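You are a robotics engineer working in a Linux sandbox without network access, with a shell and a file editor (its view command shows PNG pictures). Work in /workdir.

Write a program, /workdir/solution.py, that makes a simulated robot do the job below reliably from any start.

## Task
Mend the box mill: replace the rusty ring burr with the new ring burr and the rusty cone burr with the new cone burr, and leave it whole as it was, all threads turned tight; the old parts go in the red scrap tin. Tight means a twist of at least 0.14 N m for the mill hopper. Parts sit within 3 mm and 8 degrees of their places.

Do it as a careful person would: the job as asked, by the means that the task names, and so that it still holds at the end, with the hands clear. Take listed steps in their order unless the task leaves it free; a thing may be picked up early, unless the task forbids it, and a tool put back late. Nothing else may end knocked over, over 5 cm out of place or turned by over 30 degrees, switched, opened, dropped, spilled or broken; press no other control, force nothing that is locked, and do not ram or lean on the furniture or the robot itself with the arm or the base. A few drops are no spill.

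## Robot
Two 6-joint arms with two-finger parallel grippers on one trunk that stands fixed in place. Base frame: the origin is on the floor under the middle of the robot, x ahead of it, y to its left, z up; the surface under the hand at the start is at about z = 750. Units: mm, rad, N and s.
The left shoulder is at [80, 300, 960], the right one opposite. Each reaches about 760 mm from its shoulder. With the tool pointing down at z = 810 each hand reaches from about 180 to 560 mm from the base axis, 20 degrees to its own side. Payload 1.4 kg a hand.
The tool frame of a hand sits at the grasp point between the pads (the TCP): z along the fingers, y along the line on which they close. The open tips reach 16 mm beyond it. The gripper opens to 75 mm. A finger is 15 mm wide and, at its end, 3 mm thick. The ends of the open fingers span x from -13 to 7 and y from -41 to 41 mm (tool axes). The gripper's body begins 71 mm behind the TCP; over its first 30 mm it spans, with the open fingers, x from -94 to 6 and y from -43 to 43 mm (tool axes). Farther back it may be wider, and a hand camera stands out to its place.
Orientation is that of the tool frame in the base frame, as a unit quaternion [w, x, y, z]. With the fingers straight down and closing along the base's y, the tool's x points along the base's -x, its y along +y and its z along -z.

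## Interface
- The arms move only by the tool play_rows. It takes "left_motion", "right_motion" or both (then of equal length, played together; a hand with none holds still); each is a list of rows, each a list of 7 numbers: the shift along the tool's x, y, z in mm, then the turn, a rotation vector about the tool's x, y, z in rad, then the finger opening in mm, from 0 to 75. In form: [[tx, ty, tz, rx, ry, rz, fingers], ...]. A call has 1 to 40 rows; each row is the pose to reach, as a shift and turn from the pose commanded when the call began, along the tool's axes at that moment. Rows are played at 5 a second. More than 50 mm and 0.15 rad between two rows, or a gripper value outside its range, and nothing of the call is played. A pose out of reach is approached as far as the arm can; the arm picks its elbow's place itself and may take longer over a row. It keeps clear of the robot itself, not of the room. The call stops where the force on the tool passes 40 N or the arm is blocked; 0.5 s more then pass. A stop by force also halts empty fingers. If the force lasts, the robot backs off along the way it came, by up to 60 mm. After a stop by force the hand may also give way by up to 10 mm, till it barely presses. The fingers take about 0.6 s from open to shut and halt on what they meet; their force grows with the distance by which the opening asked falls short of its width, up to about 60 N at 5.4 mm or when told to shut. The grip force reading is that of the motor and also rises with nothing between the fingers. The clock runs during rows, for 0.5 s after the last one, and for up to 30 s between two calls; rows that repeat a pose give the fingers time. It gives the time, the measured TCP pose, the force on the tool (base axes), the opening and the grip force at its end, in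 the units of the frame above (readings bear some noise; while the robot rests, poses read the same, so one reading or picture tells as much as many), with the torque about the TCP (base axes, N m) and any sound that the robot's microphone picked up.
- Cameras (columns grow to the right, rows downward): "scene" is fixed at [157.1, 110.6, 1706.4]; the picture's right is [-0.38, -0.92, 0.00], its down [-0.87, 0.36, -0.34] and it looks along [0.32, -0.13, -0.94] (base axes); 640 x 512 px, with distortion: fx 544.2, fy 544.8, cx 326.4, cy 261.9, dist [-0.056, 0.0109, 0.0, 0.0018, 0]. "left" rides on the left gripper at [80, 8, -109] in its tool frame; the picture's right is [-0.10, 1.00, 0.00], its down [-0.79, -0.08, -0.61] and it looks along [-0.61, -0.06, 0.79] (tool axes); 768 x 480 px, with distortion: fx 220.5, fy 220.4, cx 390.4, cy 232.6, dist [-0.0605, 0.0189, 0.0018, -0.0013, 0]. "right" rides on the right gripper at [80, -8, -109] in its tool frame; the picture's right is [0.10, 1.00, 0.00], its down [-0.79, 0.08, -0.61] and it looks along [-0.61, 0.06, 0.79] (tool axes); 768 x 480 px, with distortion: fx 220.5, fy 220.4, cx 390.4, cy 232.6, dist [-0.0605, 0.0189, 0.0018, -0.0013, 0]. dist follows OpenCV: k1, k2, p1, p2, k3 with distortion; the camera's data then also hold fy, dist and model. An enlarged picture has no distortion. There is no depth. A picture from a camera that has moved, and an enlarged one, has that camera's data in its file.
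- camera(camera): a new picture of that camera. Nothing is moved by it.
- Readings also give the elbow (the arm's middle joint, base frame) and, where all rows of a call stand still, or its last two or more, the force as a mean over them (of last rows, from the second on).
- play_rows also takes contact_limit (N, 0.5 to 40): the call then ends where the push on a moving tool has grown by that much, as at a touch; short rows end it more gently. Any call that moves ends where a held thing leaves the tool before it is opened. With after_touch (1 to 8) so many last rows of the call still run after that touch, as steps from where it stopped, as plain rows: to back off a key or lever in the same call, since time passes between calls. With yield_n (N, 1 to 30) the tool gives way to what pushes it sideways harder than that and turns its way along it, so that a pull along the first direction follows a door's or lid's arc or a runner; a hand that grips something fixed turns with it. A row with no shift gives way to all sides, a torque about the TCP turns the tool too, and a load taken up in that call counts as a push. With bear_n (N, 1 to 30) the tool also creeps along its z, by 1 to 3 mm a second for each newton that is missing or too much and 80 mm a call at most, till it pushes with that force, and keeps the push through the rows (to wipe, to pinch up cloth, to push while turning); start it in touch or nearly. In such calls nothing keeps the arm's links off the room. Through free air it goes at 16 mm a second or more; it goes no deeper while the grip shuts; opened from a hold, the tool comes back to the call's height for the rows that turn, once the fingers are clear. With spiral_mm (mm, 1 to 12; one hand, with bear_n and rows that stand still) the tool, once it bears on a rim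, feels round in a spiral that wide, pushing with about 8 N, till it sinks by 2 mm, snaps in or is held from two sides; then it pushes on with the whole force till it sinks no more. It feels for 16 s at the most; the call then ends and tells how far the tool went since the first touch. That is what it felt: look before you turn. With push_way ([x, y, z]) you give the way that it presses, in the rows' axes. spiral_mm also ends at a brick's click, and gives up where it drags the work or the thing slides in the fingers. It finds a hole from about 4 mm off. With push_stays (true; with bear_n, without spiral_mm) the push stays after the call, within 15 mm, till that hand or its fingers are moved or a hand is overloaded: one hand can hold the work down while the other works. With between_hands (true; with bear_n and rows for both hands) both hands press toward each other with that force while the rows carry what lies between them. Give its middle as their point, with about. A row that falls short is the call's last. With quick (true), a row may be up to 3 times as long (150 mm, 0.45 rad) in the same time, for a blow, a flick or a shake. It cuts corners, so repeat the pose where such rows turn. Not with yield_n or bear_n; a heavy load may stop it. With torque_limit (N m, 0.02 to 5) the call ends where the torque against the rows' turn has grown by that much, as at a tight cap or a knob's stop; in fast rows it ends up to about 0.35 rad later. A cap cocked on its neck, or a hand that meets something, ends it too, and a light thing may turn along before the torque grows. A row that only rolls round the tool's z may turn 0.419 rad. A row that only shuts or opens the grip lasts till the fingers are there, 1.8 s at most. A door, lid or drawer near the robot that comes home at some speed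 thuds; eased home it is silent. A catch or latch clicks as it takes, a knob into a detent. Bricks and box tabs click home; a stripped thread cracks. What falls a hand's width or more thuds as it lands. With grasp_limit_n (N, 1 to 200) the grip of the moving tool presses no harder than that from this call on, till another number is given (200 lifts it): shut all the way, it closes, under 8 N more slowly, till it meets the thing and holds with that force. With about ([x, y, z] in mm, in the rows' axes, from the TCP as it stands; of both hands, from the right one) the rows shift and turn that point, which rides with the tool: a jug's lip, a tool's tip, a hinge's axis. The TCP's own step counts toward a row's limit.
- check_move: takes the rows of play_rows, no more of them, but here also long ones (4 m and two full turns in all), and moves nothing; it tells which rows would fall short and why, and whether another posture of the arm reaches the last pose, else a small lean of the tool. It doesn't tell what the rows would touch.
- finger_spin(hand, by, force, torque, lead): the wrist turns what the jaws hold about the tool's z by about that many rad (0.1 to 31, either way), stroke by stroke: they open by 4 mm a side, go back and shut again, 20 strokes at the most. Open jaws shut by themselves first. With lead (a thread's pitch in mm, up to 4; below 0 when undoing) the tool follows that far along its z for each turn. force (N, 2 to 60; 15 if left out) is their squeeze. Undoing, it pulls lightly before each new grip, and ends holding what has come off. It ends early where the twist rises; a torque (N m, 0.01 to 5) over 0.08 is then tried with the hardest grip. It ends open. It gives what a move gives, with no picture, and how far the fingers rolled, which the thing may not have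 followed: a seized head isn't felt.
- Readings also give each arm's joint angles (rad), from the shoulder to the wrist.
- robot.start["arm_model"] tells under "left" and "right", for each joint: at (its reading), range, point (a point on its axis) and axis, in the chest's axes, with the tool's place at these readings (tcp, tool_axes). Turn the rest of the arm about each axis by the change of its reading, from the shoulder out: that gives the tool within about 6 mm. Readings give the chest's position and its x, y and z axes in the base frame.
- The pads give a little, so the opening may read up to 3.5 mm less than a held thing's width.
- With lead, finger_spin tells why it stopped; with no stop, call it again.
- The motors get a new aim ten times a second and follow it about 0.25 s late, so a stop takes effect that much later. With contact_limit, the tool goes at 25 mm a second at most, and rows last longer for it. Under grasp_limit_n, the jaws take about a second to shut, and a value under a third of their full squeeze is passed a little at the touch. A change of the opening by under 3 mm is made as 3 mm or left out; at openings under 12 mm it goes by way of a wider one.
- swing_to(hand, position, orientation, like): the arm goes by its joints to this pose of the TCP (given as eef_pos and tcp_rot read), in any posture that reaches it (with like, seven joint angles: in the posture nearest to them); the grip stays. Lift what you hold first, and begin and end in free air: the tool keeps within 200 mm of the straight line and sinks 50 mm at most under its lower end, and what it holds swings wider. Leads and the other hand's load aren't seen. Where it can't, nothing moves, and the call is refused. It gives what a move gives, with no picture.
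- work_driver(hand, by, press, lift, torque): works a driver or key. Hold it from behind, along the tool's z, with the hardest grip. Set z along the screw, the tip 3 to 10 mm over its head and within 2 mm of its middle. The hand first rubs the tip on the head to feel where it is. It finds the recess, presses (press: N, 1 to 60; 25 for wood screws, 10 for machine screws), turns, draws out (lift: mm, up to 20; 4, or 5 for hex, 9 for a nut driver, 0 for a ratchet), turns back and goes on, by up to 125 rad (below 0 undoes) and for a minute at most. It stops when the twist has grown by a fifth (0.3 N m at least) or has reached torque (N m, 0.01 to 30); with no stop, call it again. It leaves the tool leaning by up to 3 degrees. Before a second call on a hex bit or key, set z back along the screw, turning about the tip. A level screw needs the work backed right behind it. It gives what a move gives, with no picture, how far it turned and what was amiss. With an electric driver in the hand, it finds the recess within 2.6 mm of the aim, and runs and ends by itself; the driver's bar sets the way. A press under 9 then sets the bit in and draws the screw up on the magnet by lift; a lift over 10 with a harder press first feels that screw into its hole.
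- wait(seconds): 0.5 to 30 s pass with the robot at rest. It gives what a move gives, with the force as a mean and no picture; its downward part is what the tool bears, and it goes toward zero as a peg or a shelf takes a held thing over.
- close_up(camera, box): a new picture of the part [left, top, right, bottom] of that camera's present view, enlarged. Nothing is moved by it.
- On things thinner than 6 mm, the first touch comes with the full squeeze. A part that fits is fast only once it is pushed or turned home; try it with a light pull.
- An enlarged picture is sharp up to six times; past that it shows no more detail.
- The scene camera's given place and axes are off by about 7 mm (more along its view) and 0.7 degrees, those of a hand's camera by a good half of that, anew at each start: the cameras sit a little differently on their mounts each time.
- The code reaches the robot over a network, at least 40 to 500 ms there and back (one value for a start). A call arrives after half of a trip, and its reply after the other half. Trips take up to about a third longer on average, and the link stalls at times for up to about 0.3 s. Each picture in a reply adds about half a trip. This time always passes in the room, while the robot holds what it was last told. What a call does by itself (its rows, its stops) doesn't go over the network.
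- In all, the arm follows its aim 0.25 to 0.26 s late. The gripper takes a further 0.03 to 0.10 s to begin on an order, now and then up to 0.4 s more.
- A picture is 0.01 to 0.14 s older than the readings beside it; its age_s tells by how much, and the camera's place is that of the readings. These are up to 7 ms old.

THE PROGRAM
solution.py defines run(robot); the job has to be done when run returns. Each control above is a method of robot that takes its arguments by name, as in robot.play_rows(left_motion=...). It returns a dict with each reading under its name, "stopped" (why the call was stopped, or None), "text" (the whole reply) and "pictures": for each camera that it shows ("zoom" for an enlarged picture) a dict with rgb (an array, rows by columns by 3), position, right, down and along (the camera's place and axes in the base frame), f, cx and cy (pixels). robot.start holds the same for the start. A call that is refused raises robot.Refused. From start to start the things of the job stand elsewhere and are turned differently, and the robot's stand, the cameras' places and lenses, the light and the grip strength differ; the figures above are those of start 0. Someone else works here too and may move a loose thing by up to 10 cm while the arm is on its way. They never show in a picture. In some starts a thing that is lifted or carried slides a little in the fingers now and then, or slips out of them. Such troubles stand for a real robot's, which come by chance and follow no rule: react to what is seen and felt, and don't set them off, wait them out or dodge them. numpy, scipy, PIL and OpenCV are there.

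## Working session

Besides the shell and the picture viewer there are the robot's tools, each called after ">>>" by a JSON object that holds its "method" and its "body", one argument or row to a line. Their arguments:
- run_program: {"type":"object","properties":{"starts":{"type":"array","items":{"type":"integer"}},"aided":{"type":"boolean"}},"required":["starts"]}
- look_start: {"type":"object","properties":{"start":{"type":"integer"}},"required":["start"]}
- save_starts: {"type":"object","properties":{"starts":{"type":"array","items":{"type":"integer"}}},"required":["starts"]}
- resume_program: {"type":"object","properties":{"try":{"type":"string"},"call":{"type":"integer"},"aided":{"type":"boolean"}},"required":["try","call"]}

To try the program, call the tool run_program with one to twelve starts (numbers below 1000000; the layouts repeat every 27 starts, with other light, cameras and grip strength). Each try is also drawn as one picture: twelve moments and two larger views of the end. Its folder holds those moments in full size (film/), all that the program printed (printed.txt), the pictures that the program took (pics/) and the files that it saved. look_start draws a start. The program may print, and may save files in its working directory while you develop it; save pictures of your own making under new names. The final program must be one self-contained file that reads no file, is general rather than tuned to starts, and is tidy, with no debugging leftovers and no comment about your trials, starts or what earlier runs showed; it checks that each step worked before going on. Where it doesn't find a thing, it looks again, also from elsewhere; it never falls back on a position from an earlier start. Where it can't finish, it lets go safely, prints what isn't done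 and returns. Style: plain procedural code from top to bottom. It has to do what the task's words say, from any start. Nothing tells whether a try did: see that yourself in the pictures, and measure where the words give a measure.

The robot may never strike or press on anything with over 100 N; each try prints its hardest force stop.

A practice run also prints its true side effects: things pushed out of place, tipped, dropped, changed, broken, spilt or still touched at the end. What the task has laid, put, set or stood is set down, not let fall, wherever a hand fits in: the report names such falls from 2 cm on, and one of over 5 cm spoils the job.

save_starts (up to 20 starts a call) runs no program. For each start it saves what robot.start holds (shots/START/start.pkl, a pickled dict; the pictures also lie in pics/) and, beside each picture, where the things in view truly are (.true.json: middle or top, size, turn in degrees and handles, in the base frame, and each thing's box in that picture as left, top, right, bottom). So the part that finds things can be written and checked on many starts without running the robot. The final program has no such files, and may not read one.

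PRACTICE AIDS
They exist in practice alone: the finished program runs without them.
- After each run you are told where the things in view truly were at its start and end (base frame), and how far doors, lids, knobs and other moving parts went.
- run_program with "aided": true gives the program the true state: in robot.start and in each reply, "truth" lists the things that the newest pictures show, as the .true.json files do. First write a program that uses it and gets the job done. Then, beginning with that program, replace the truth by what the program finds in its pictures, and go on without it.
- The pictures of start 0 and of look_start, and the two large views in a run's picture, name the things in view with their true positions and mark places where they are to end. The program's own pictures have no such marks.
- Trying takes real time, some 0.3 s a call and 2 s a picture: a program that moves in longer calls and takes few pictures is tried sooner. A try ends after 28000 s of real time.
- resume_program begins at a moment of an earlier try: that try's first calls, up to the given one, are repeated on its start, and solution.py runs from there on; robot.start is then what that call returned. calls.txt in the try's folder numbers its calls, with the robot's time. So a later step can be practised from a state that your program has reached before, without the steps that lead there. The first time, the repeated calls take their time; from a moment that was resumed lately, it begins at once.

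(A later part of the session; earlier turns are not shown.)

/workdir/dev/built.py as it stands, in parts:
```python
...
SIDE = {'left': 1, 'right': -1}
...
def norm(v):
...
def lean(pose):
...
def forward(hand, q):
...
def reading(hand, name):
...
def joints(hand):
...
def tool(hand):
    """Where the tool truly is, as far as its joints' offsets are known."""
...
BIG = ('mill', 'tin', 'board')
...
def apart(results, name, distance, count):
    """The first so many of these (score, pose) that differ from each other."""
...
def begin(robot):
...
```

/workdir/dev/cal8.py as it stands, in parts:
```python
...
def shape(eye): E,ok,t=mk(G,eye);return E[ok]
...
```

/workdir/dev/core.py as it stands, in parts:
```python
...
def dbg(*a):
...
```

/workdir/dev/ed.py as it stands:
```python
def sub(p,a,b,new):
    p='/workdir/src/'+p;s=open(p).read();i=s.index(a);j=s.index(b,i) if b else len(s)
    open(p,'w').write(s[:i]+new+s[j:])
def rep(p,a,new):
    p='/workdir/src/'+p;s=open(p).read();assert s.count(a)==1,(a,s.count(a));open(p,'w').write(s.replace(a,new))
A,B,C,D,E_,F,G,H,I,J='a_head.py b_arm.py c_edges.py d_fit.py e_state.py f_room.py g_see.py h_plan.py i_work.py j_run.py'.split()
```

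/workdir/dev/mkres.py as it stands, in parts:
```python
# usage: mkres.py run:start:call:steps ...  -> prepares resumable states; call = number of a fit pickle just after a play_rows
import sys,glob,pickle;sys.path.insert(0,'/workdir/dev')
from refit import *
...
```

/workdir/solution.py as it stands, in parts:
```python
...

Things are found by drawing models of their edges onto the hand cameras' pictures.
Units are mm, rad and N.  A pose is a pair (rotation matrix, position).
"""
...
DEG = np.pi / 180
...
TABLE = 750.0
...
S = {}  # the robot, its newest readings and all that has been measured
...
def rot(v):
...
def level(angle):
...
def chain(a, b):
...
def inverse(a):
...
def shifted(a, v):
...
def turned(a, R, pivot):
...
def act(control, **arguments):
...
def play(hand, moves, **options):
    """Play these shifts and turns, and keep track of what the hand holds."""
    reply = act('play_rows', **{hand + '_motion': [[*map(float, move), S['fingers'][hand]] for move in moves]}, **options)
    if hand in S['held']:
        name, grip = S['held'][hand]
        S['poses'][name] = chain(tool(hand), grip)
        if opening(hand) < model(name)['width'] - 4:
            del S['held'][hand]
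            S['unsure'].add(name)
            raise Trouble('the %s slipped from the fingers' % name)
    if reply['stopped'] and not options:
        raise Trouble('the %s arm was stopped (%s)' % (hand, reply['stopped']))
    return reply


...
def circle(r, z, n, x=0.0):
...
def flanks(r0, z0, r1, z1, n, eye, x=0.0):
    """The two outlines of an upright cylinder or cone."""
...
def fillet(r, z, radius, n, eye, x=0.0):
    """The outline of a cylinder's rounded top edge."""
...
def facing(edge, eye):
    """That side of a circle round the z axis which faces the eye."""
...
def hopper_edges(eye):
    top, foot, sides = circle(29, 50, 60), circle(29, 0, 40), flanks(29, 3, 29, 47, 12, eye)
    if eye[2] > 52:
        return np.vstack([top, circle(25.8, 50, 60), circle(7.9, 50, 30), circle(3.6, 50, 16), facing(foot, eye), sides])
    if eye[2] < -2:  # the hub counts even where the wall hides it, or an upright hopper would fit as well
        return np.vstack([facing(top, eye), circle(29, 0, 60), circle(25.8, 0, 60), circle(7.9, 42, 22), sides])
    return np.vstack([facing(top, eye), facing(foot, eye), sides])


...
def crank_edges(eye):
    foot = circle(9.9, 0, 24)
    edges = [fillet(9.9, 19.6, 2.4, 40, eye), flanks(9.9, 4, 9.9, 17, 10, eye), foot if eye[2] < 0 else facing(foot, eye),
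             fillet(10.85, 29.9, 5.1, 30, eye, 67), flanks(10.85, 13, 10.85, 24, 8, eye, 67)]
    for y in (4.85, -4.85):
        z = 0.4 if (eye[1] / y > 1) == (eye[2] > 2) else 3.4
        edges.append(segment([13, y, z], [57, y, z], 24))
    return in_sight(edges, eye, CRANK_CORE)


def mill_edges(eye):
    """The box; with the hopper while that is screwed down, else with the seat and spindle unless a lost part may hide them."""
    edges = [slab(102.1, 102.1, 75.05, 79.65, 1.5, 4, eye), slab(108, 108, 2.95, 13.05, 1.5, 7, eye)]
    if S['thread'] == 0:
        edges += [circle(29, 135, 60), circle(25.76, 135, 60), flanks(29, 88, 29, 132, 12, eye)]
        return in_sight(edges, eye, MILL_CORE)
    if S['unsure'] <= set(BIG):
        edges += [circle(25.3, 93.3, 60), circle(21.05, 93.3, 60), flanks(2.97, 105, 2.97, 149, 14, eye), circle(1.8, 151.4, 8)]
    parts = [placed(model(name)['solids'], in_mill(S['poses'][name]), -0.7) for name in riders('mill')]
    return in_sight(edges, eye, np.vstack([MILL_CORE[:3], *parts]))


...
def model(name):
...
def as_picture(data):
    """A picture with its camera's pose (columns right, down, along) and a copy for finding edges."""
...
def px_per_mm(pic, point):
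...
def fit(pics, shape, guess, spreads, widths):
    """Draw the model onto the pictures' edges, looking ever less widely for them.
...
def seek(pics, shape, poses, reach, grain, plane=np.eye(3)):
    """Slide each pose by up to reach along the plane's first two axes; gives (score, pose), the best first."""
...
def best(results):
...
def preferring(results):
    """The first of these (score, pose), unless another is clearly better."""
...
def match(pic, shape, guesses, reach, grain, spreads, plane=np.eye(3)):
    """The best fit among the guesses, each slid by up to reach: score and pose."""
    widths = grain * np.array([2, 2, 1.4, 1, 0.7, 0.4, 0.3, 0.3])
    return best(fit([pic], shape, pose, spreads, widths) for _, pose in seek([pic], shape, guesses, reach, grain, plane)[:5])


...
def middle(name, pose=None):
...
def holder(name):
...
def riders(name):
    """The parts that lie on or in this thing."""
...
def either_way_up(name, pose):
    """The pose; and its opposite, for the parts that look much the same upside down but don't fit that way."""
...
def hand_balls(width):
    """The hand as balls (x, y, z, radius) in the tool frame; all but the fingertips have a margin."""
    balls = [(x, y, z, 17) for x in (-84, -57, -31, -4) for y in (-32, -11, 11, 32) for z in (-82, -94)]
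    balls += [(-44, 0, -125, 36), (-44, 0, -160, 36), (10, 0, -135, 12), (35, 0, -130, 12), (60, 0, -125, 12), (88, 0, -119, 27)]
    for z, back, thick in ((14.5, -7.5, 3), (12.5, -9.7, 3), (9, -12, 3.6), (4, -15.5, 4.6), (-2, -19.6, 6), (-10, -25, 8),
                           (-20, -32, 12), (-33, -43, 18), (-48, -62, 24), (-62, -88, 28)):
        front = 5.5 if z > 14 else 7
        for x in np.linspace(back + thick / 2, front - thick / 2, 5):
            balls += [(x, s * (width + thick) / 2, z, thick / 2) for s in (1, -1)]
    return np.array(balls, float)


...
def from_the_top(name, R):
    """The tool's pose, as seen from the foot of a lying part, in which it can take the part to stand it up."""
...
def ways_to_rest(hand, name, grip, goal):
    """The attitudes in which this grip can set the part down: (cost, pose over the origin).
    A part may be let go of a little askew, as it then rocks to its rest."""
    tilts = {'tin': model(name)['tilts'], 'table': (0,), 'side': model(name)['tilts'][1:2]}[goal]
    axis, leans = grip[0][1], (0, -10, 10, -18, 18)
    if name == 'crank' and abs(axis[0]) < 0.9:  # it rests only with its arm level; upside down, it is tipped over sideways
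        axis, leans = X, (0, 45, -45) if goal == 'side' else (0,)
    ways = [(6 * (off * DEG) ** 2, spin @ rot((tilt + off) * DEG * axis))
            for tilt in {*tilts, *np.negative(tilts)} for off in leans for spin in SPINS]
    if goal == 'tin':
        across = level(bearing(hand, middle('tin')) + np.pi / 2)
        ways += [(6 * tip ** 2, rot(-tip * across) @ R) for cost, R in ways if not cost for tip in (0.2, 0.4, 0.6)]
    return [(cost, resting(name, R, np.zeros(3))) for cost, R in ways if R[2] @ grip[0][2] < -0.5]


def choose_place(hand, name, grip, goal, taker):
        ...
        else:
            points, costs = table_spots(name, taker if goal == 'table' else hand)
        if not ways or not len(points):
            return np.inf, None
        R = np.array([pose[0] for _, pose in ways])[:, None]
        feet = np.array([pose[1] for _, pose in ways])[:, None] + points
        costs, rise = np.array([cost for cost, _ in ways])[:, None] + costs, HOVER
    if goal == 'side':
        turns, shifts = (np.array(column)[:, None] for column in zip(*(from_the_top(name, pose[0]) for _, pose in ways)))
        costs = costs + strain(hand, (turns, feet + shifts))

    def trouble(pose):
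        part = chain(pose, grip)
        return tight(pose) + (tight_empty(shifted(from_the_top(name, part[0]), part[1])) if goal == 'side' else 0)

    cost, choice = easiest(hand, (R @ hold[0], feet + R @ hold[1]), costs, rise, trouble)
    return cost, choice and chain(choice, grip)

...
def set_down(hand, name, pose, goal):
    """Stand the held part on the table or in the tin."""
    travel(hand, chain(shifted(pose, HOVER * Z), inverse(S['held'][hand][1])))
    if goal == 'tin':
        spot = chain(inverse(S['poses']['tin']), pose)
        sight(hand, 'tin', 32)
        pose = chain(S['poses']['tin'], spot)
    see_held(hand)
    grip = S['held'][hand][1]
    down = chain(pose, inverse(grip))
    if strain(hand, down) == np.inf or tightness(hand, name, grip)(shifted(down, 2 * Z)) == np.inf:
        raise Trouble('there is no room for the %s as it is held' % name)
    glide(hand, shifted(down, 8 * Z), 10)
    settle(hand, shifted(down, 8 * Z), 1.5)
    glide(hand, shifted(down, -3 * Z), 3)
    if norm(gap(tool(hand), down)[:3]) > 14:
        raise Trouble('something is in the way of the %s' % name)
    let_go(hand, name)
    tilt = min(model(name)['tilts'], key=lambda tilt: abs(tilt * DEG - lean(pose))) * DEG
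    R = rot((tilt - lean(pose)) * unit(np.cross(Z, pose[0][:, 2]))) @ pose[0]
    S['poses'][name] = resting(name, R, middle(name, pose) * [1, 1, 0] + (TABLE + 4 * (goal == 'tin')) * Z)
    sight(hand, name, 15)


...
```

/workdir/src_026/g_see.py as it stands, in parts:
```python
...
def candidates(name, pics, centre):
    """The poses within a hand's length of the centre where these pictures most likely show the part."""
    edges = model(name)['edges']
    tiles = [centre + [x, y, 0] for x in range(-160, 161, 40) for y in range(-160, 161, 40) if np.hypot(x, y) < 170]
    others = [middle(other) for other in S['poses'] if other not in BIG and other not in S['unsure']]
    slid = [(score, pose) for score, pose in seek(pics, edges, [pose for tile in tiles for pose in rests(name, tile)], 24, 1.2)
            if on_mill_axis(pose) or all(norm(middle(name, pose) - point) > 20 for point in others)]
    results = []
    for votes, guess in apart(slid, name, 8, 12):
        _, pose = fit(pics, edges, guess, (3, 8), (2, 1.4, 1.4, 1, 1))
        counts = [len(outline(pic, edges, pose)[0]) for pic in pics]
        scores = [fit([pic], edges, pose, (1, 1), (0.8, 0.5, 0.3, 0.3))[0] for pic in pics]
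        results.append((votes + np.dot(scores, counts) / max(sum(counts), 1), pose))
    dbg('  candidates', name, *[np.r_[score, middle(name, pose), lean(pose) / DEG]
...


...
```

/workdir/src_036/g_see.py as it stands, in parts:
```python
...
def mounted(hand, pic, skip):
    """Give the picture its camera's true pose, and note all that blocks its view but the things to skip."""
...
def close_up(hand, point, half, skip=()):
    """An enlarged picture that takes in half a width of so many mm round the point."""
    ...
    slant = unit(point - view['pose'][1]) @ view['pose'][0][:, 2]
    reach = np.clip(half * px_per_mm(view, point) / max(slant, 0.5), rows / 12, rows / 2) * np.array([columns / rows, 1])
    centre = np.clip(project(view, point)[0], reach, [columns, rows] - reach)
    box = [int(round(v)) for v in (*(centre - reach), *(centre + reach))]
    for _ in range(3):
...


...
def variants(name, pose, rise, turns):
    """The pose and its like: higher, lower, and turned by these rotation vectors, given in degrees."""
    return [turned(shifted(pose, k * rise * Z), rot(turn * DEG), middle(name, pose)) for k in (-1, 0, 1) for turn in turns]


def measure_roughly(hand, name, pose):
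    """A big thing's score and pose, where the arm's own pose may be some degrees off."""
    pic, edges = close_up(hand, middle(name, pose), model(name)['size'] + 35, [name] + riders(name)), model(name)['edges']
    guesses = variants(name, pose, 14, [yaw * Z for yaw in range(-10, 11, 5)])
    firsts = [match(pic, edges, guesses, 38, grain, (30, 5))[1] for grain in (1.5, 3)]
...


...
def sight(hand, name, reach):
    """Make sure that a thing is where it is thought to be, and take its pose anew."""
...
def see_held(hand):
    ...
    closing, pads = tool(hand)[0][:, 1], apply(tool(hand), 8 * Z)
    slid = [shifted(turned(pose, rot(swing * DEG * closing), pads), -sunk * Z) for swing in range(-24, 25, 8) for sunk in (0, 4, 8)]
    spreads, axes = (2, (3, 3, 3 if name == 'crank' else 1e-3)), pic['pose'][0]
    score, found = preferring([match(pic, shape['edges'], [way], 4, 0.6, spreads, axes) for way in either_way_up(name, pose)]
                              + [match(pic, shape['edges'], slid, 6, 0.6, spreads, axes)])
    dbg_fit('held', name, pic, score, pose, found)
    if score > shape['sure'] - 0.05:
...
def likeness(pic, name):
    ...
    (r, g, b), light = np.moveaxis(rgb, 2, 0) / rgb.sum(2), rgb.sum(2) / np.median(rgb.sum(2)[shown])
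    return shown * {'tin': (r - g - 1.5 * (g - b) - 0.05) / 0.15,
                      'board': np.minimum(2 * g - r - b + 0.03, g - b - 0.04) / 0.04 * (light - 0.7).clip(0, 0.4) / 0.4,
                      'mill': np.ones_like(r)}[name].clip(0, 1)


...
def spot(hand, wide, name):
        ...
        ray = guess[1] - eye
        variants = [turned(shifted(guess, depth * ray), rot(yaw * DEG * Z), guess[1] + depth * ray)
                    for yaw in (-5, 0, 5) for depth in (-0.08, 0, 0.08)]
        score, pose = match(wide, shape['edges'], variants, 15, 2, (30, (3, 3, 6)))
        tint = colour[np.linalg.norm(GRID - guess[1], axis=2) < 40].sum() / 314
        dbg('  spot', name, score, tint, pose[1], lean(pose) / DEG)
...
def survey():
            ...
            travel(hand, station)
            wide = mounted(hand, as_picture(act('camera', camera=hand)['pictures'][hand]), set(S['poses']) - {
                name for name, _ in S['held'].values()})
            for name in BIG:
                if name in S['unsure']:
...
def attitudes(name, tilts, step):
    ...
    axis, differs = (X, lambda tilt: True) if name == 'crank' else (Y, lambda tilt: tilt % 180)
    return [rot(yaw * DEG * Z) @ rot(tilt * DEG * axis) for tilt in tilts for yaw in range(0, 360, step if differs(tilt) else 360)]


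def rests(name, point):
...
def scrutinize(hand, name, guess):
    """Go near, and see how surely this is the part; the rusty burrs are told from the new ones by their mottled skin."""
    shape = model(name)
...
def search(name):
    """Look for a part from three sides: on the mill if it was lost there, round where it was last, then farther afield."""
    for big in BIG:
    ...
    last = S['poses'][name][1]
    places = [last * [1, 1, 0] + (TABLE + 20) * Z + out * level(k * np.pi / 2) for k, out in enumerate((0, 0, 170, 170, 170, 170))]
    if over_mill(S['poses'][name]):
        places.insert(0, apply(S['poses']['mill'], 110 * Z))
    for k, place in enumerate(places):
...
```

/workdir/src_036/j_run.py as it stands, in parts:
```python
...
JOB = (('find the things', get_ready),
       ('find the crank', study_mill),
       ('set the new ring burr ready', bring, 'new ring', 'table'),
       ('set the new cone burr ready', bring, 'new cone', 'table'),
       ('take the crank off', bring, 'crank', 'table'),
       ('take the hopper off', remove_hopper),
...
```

```bash
cd /workdir; cp solution.py dev/solution_036.py; cat > /tmp/tidy.py <<'EOF'
import sys; sys.path.insert(0,'/workdir/dev')
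from ed import *
rep(A,'''Things are found by drawing models of their edges onto the hand cameras' pictures.
''','''Things are found by drawing models of their edges onto the hand cameras' pictures.  The same fits, from several
sides, tell by how much the arms' joints read wrong.  Each step of JOB measures its own result; if that is amiss,
it raises Trouble, whatever has gone missing is searched for, and the step is tried again.
''')
rep(B,'''    reply = act('play_rows', **{hand + '_motion': [[*map(float, move), S['fingers'][hand]] for move in moves]}, **options)
''','''    rows = [[*map(float, move), S['fingers'][hand]] for move in moves]
    reply = act('play_rows', **{hand + '_motion': rows}, **options)
''')
rep(C,'''        return np.vstack([top, circle(25.8, 50, 60), circle(7.9, 50, 30), circle(3.6, 50, 16), facing(foot, eye), sides])
''','''        hub = [circle(7.9, 50, 30), circle(3.6, 50, 16)]
        return np.vstack([top, circle(25.8, 50, 60), *hub, facing(foot, eye), sides])
''')
rep(C,'''    edges = [fillet(9.9, 19.6, 2.4, 40, eye), flanks(9.9, 4, 9.9, 17, 10, eye), foot if eye[2] < 0 else facing(foot, eye),
''','''    edges = [fillet(9.9, 19.6, 2.4, 40, eye), flanks(9.9, 4, 9.9, 17, 10, eye),
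             foot if eye[2] < 0 else facing(foot, eye),
''')
rep(C,'''    """The box; with the hopper while that is screwed down, else with the seat and spindle unless a lost part may hide them."""
''','''    """The box; with the hopper while that is screwed down, else with the seat and the spindle,
    unless a lost part may hide them."""
''')
rep(C,'''        edges += [circle(25.3, 93.3, 60), circle(21.05, 93.3, 60), flanks(2.97, 105, 2.97, 149, 14, eye), circle(1.8, 151.4, 8)]
''','''        edges += [circle(25.3, 93.3, 60), circle(21.05, 93.3, 60)]
        edges += [flanks(2.97, 105, 2.97, 149, 14, eye), circle(1.8, 151.4, 8)]
''')
rep(D,'''    return best(fit([pic], shape, pose, spreads, widths) for _, pose in seek([pic], shape, guesses, reach, grain, plane)[:5])
''','''    likeliest = seek([pic], shape, guesses, reach, grain, plane)[:5]
    return best(fit([pic], shape, pose, spreads, widths) for _, pose in likeliest)
''')
rep(F,'''    balls += [(-44, 0, -125, 36), (-44, 0, -160, 36), (10, 0, -135, 12), (35, 0, -130, 12), (60, 0, -125, 12), (88, 0, -119, 27)]
    for z, back, thick in ((14.5, -7.5, 3), (12.5, -9.7, 3), (9, -12, 3.6), (4, -15.5, 4.6), (-2, -19.6, 6), (-10, -25, 8),
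                           (-20, -32, 12), (-33, -43, 18), (-48, -62, 24), (-62, -88, 28)):
''','''    balls += [(-44, 0, -125, 36), (-44, 0, -160, 36)]
    balls += [(10, 0, -135, 12), (35, 0, -130, 12), (60, 0, -125, 12), (88, 0, -119, 27)]  # the camera on its bracket
    for z, back, thick in ((14.5, -7.5, 3), (12.5, -9.7, 3), (9, -12, 3.6), (4, -15.5, 4.6), (-2, -19.6, 6),
                           (-10, -25, 8), (-20, -32, 12), (-33, -43, 18), (-48, -62, 24), (-62, -88, 28)):
''')
rep(G,'''    reach = np.clip(half * px_per_mm(view, point) / max(slant, 0.5), rows / 12, rows / 2) * np.array([columns / rows, 1])
''','''    half_height = np.clip(half * px_per_mm(view, point) / max(slant, 0.5), rows / 12, rows / 2)
    reach = half_height * np.array([columns / rows, 1])
''')
rep(G,'''    return [turned(shifted(pose, k * rise * Z), rot(turn * DEG), middle(name, pose)) for k in (-1, 0, 1) for turn in turns]
''','''    return [turned(shifted(pose, k * rise * Z), rot(turn * DEG), middle(name, pose))
            for k in (-1, 0, 1) for turn in turns]
''')
rep(G,'''    pic, edges = close_up(hand, middle(name, pose), model(name)['size'] + 35, [name] + riders(name)), model(name)['edges']
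''','''    edges = model(name)['edges']
    pic = close_up(hand, middle(name, pose), model(name)['size'] + 35, [name] + riders(name))
''')
rep(G,'''    slid = [shifted(turned(pose, rot(swing * DEG * closing), pads), -sunk * Z) for swing in range(-24, 25, 8) for sunk in (0, 4, 8)]
''','''    slid = [shifted(turned(pose, rot(swing * DEG * closing), pads), -sunk * Z)
            for swing in range(-24, 25, 8) for sunk in (0, 4, 8)]
''')
rep(G,'''    score, found = preferring([match(pic, shape['edges'], [way], 4, 0.6, spreads, axes) for way in either_way_up(name, pose)]
                              + [match(pic, shape['edges'], slid, 6, 0.6, spreads, axes)])
''','''    fits = [match(pic, shape['edges'], [way], 4, 0.6, spreads, axes) for way in either_way_up(name, pose)]
    score, found = preferring(fits + [match(pic, shape['edges'], slid, 6, 0.6, spreads, axes)])
''')
rep(G,'''    return [rot(yaw * DEG * Z) @ rot(tilt * DEG * axis) for tilt in tilts for yaw in range(0, 360, step if differs(tilt) else 360)]
''','''    return [rot(yaw * DEG * Z) @ rot(tilt * DEG * axis)
            for tilt in tilts for yaw in range(0, 360, step if differs(tilt) else 360)]
''')
rep(G,'''"""Go near, and see how surely this is the part; the rusty burrs are told from the new ones by their mottled skin."""''',
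'''"""Go near, and see how surely this is the part; rusty burrs are told from new ones by their mottled skin."""''')
rep(G,'''"""Look for a part from three sides: on the mill if it was lost there, round where it was last, then farther afield."""''',
'''"""Look for a part from three sides: on the mill if it was lost there, round where it was last, then farther off."""''')
rep(G,'''    places = [last * [1, 1, 0] + (TABLE + 20) * Z + out * level(k * np.pi / 2) for k, out in enumerate((0, 0, 170, 170, 170, 170))]
''','''    places = [last * [1, 1, 0] + (TABLE + 20) * Z + out * level(k * np.pi / 2)
              for k, out in enumerate((0, 0, 170, 170, 170, 170))]
''')
rep(H,'''    if name == 'crank' and abs(axis[0]) < 0.9:  # it rests only with its arm level; upside down, it is tipped over sideways
''','''    if name == 'crank' and abs(axis[0]) < 0.9:  # it rests only with its arm level, so it is tipped over sideways
''')
rep(H,'''        turns, shifts = (np.array(column)[:, None] for column in zip(*(from_the_top(name, pose[0]) for _, pose in ways)))
''','''        next_grips = [from_the_top(name, pose[0]) for _, pose in ways]
        turns, shifts = (np.array(column)[:, None] for column in zip(*next_grips))
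''')
rep(G,'''    return shown * {'tin': (r - g - 1.5 * (g - b) - 0.05) / 0.15,
                      'board': np.minimum(2 * g - r - b + 0.03, g - b - 0.04) / 0.04 * (light - 0.7).clip(0, 0.4) / 0.4,
                      'mill': np.ones_like(r)}[name].clip(0, 1)
''','''    red = (r - g - 1.5 * (g - b) - 0.05) / 0.15
    pale = np.minimum(2 * g - r - b + 0.03, g - b - 0.04) / 0.04 * (light - 0.7).clip(0, 0.4) / 0.4
    return shown * {'tin': red, 'board': pale, 'mill': np.ones_like(r)}[name].clip(0, 1)
''')
rep(G,'''        variants = [turned(shifted(guess, depth * ray), rot(yaw * DEG * Z), guess[1] + depth * ray)
                    for yaw in (-5, 0, 5) for depth in (-0.08, 0, 0.08)]
        score, pose = match(wide, shape['edges'], variants, 15, 2, (30, (3, 3, 6)))
''','''        nearby = [turned(shifted(guess, depth * ray), rot(yaw * DEG * Z), guess[1] + depth * ray)
                  for yaw in (-5, 0, 5) for depth in (-0.08, 0, 0.08)]
        score, pose = match(wide, shape['edges'], nearby, 15, 2, (30, (3, 3, 6)))
''')
rep(I,'''        spot = chain(inverse(S['poses']['tin']), pose)
        sight(hand, 'tin', 32)
        pose = chain(S['poses']['tin'], spot)
''','''        in_tin = chain(inverse(S['poses']['tin']), pose)
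        sight(hand, 'tin', 32)
        pose = chain(S['poses']['tin'], in_tin)
''')
rep(G,'''            wide = mounted(hand, as_picture(act('camera', camera=hand)['pictures'][hand]), set(S['poses']) - {
                name for name, _ in S['held'].values()})
''','''            at_rest = [name for name in S['poses'] if not holder(name)]
            wide = mounted(hand, as_picture(act('camera', camera=hand)['pictures'][hand]), at_rest)
''')
EOF
python3 /tmp/tidy.py; grep -n "results = apart" -A4 src/g_see.py; sed -n 1,20p src/j_run.py; grep -n "mount score\|'eye'\|'views'" src/*.py
```

```text
292:    results = apart(sorted(results, key=lambda result: -result[0]), name, 8, 4)
293-    dbg('  candidates', name, *[np.r_[score, middle(name, pose), lean(pose) / DEG] for score, pose in results])
294-    return results
295-
296-
# ---------------------------------------------------------------- the job

def begin(robot):
    S.clear()
    S.update(robot=robot, now=robot.start, busy='left', heard='', thread=0, attempt=0, held={}, poses={}, calibrated=[],
             unsure={*BIG, 'new ring', 'new cone'}, views={}, mount={}, eye={}, offsets={}, fingers={})
    S['mount score'] = dict.fromkeys(SIDE, 0.4)
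    for hand in SIDE:
        S['offsets'][hand], S['fingers'][hand] = np.zeros(6), 75.0
        S['views'][hand] = as_picture(robot.start['pictures'][hand])
        S['mount'][hand] = chain(inverse(tool(hand)), S['views'][hand]['pose'])
        S['eye'][hand] = S['mount'][hand][1]


def get_ready():
    """Calibrate the hand that works on the mill and the one that fetches the spares."""
    S['worker'] = nearest_hand(middle('mill'), SIDE)
    for name in ('mill', 'board'):
        hand = nearest_hand(middle(name), SIDE)
        if hand not in S['calibrated']:
src/g_see.py:15:    view = mounted(hand, S['views'][hand], skip)
src/g_see.py:24:        if norm(pic['pose'][1] - reading(hand, 'eef_pos') - forward(hand, joints(hand))[0] @ S['eye'][hand]) < 1.5:
src/g_see.py:38:    if score > S['mount score'][hand]:
src/g_see.py:39:        S['mount'][hand], S['mount score'][hand] = chain(inverse(pose), S['mount'][hand]), score
src/g_see.py:216:        if S['mount score'][hand] < 0.72:
src/g_see.py:226:    if len(sightings) < 3 or miss > 5 or S['mount score'][hand] < 0.55:
src/j_run.py:7:    S['mount score'] = dict.fromkeys(SIDE, 0.4)
src/j_run.py:10:        S['views'][hand] = as_picture(robot.start['pictures'][hand])
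src/j_run.py:11:        S['mount'][hand] = chain(inverse(tool(hand)), S['views'][hand]['pose'])
src/j_run.py:12:        S['eye'][hand] = S['mount'][hand][1]
```

```bash
cd /workdir; cat > /tmp/tidy2.py <<'EOF'
import sys; sys.path.insert(0,'/workdir/dev')
from ed import *
sub(J,'def begin(robot):','def get_ready','''def begin(robot):
    S.clear()
    S.update(robot=robot,
             now=robot.start,  # the newest readings
             busy='left',  # the hand at work; the other one stands aside
             heard='',  # the sounds since the last part was fitted
             thread=0,  # the angle by which the hopper is undone
             attempt=0,  # how often the present step has failed
             poses={},  # for each thing, where it was last seen or left
             unsure={*BIG, 'new ring', 'new cone'},  # the things that have to be looked for
             held={},  # for a hand with a load, the part and its pose in the tool frame
             calibrated=[],  # the hands whose joints' offsets have been measured
             offsets={hand: np.zeros(6) for hand in SIDE},
             fingers=dict.fromkeys(SIDE, 75.0),  # the opening asked of each hand
             views={hand: as_picture(robot.start['pictures'][hand]) for hand in SIDE})
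    S['mount'] = {hand: chain(inverse(tool(hand)), S['views'][hand]['pose']) for hand in SIDE}  # camera in tool frame
    S['stated eye'] = {hand: S['mount'][hand][1] for hand in SIDE}
    S['mount score'] = dict.fromkeys(SIDE, 0.4)


''')
rep(G,'''        if norm(pic['pose'][1] - reading(hand, 'eef_pos') - forward(hand, joints(hand))[0] @ S['eye'][hand]) < 1.5:
''','''        eye = reading(hand, 'eef_pos') + forward(hand, joints(hand))[0] @ S['stated eye'][hand]
        if norm(pic['pose'][1] - eye) < 1.5:
''')
rep(G,'''    results = apart(sorted(results, key=lambda result: -result[0]), name, 8, 4)
    dbg('  candidates', name, *[np.r_[score, middle(name, pose), lean(pose) / DEG] for score, pose in results])
    return results
''','''    dbg('  candidates', name, *[np.r_[score, middle(name, pose), lean(pose) / DEG] for score, pose in apart(sorted(results, key=lambda result: -result[0]), name, 8, 4)])
    return apart(sorted(results, key=lambda result: -result[0]), name, 8, 4)
''')
EOF
python3 /tmp/tidy2.py; grep -n "'eye'" dev/*.py | grep -v "^dev/sol\|built" | head; python3 dev/build.py; cat dev/fake.py | head -80; cat dev/sol_dev.py | head -40
```

```text
dev/mkres.py:13:    st['eye']={h:forward(h,joints(h))[0].T@(np.array(r0['pictures'][h]['position'])-reading(h,'eef_pos')) for h in SIDE}
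1779 lines; longest 120 ; >130: 0
import sys,time,io,contextlib; sys.path.insert(0,'/workdir/dev')
import core
from core import *
from layouts import layout
SAVE[0]=False
class Fake:
    Refused=KeyError
    def __init__(s,k,cone_turn=0):
        T,st=layout(k);s.n=0;s.t=0;s.T=T
        if 'red scrap tin' not in T: T['red scrap tin']=dict(centre=[500,110,764],yaw=30)
        tp=lambda n:(rot(T[n]['yaw']*DEG*Z),np.array([*T[n]['centre'][:2],750.]))
        s.P={'mill':tp('box mill'),'tin':tp('red scrap tin'),'board':tp('spares board')}
        for n,z in(('rusty ring',85),('rusty cone',85),('hopper',85),('crank',141)): s.P[n]=shifted(s.P['mill'],z*Z)
        for n in('new ring','new cone'):
            t=T[n+' burr'];c=np.array(t['centre'],float);tilt=t['tilt']*DEG
            if t['tilt']==0: s.P[n]=np.eye(3),np.array([c[0],c[1],766.]);continue
            if t['tilt']<60:
                l=apply(inverse(s.P['board']),c);k_=int(abs(l[1])-45>abs(l[0])-70);yaw=heading(s.P['board'][0][:,k_]*np.sign(l[k_]))
            else: yaw=bearing('right',c)+cone_turn*DEG;tilt=(96.3 if n=='new cone' else 90)*DEG
            s.P[n]=resting(n,rot(yaw*Z)@rot(tilt*Y),np.array([c[0],c[1],750.]))
        s.q={h:np.delete(np.array(st[h+'_joint angles']),2) for h in SIDE};s.w={h:75. for h in SIDE};s.held={};s.thread=0
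        s.start={**st,**s.reply()};s.worst={}
    def reply(s,**k):
        r=dict(stopped=None,time_s=round(s.t,1))
        for h in SIDE: r.update({h+'_joint angles':np.insert(s.q[h],2,0),h+'_eef_pos':forward(h,s.q[h])[1],h+'_grip_width':s.w[h]})
        return {**r,**k}
    def play_rows(s,**k):
        s.n+=1;h='left' if 'left_motion' in k else 'right';rows=np.array(k[h+'_motion']);T0=last=forward(h,s.q[h]);s.t+=.2*len(rows)+.9;out={}
        assert len(rows)<=40
        for r in rows:
            T=chain(T0,(rot(r[3:6]),r[:3]));g=gap(last,T);assert norm(g[:3])<=50 and norm(g[3:])<=.15,g
            if s.held.get(h,[0])[0]=='hopper' and 85<=s.P['hopper'][1][2]-750<89.5 and abs(g[5])>.01 and r[6]==0:
                if s.thread+g[5]<0: out['stopped']='torque';break
                s.thread=min(s.thread+g[5],THREAD)
            last=T;q=joints_for(h,T);assert slack(q)>-.1,q;s.q[h]=q
            if h in s.held: s.P[s.held[h][0]]=chain(T,s.held[h][1])
            b=s.T.get('shallow washing basket')
            if b:
                B=arm_balls(h,T,hand_balls(s.w[h]));d=(distances(placed(faces([block((-193,193),(-140,140),(0,70))]),(rot(b['yaw']*DEG*Z),np.array([*b['centre'][:2],750.]))),B[:,:3])[0]-B[:,3]).min()
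                s.worst['basket']=min(s.worst.get('basket',1e9),round(d))
        w=rows[-1,6]
        if w==0 and h not in s.held:
            n=min((n for n in s.P if n not in BIG and abs(model(n)['gape']-s.w[h])<3),key=lambda n:min(norm(apply(s.P[n],hh*Z)-apply(last,d*Z)) for hh,d in model(n)['holds']))
            s.held[h]=n,chain(inverse(last),s.P[n]);s.w[h]=model(n)['width']
        elif w>0:
            if h in s.held:
                n,_=s.held.pop(h);P=s.P[n]
                if norm((P[1]-s.P['mill'][1])[:2])<10: s.P[n]=P[0],s.P['mill'][1]+Z*(85+s.thread/np.pi if n=='hopper' else model(n)['home'])
                else:
                    tilt=min(model(n)['tilts'],key=lambda t:abs(t*DEG-lean(P)))*DEG
                    s.P[n]=resting(n,rot((tilt-lean(P))*unit(np.cross(Z,P[0][:,2])))@P[0],middle(n,P)*[1,1,0]+(750+4*(outside('tin',P[1])<0))*Z)
            s.w[h]=w
        if k.get('bear_n',0)>20: out['heard']='snap'
        return s.reply(**out)
    def camera(s,camera): s.n+=1;return dict(pictures=s.start['pictures'])
def R(): return S['robot']
def pic(): R().n+=1;R().t+=.6;R().pics=getattr(R(),'pics',0)+1
def f_measure(hand,name,*a,**k):
    pic();P=R().P[name]
    if name not in BIG and name!='crank' and name in S['poses']: P=between(S['poses'][name][0][:,2],P[0][:,2])@S['poses'][name][0],P[1]
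    return np.float64(.9),P
core.measure=core.measure_roughly=f_measure
core.see_held=lambda hand:pic()
core.measure_mount=lambda hand:S['mount score'].update({hand:.8})
core.spot=lambda hand,wide,name:note(name,R().P[name]) if hand=='right' else None
core.candidates=lambda name,pics,centre:[(np.float64(.8),R().P[name])]
core.scrutinize=lambda hand,name,g:(look_at(hand,middle(name,g),80),f_measure(hand,name))[1]
core.close_up=lambda *a,**k:pic()
core.match=lambda *a,**k:(.9,R().P['crank'])
core.dbg_fit=lambda *a:None
if __name__=='__main__':
    for a in sys.argv[2:]:
        k,turn=(list(map(int,a.split(':')))+[0])[:2];r=Fake(k,turn);t0=time.time();buf=io.StringIO()
        with contextlib.redirect_stdout(buf):
            try: core.run(r)
            except Exception:
                import traceback;traceback.print_exc(file=sys.stdout)
        L=buf.getvalue().split('\n');open(f'/tmp/fake_{a}.txt','w').write(buf.getvalue())
        print('#####',a,'calls',r.n,'pics',getattr(r,'pics',0),'t %.0f'%r.t,'cpu %.0f'%(time.time()-t0),r.worst,'plans',sum('PLAN' in l for l in L),flush=True)
        if sys.argv[1]=='v': print(buf.getvalue())
import sys; sys.path.insert(0,'/workdir/dev')
import core
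from harness import Logged
def run(robot): core.run(Logged(robot))
```

```bash
cd /workdir; sed -i "s/st\['eye'\]/st['stated eye']/" dev/mkres.py; nproc; time python3 dev/fake.py q 0 4 13; tail -n 3 /tmp/fake_0.txt /tmp/fake_13.txt; python3 dev/build.py go; cp -r src src_037; diff dev/solution_036.py solution.py | grep -c '^[<>]'; python3 -m pyflakes solution.py 2>&1 | head
```

```text
2
##### 0 calls 296 pics 94 t 519 cpu 34 {'basket': 127} plans 20
##### 4 calls 286 pics 90 t 507 cpu 29 {'basket': 81} plans 20
##### 13 calls 310 pics 98 t 541 cpu 44 {'basket': 147} plans 22
==> /tmp/fake_0.txt <==
[295]     left crank in mill [  0.   0. 141.] lean 0.0 F None w 40.0
The mill is mended and the old burrs are in the tin.
[295] travel left [ 314.5   439.03 1000.  ] rise 0 margin 30 rows 12

==> /tmp/fake_13.txt <==
[309]     left crank in mill [  0.   0. 141.] lean 0.0 F None w 40.0
The mill is mended and the old burrs are in the tin.
[309] travel left [ 314.5   439.03 1000.  ] rise 0 margin 30 rows 13
1779 lines; longest 120 ; >130: 0
108
python3.13: No module named pyflakes
real	1m48.339s
user	1m43.021s
sys	0m0.259s
```

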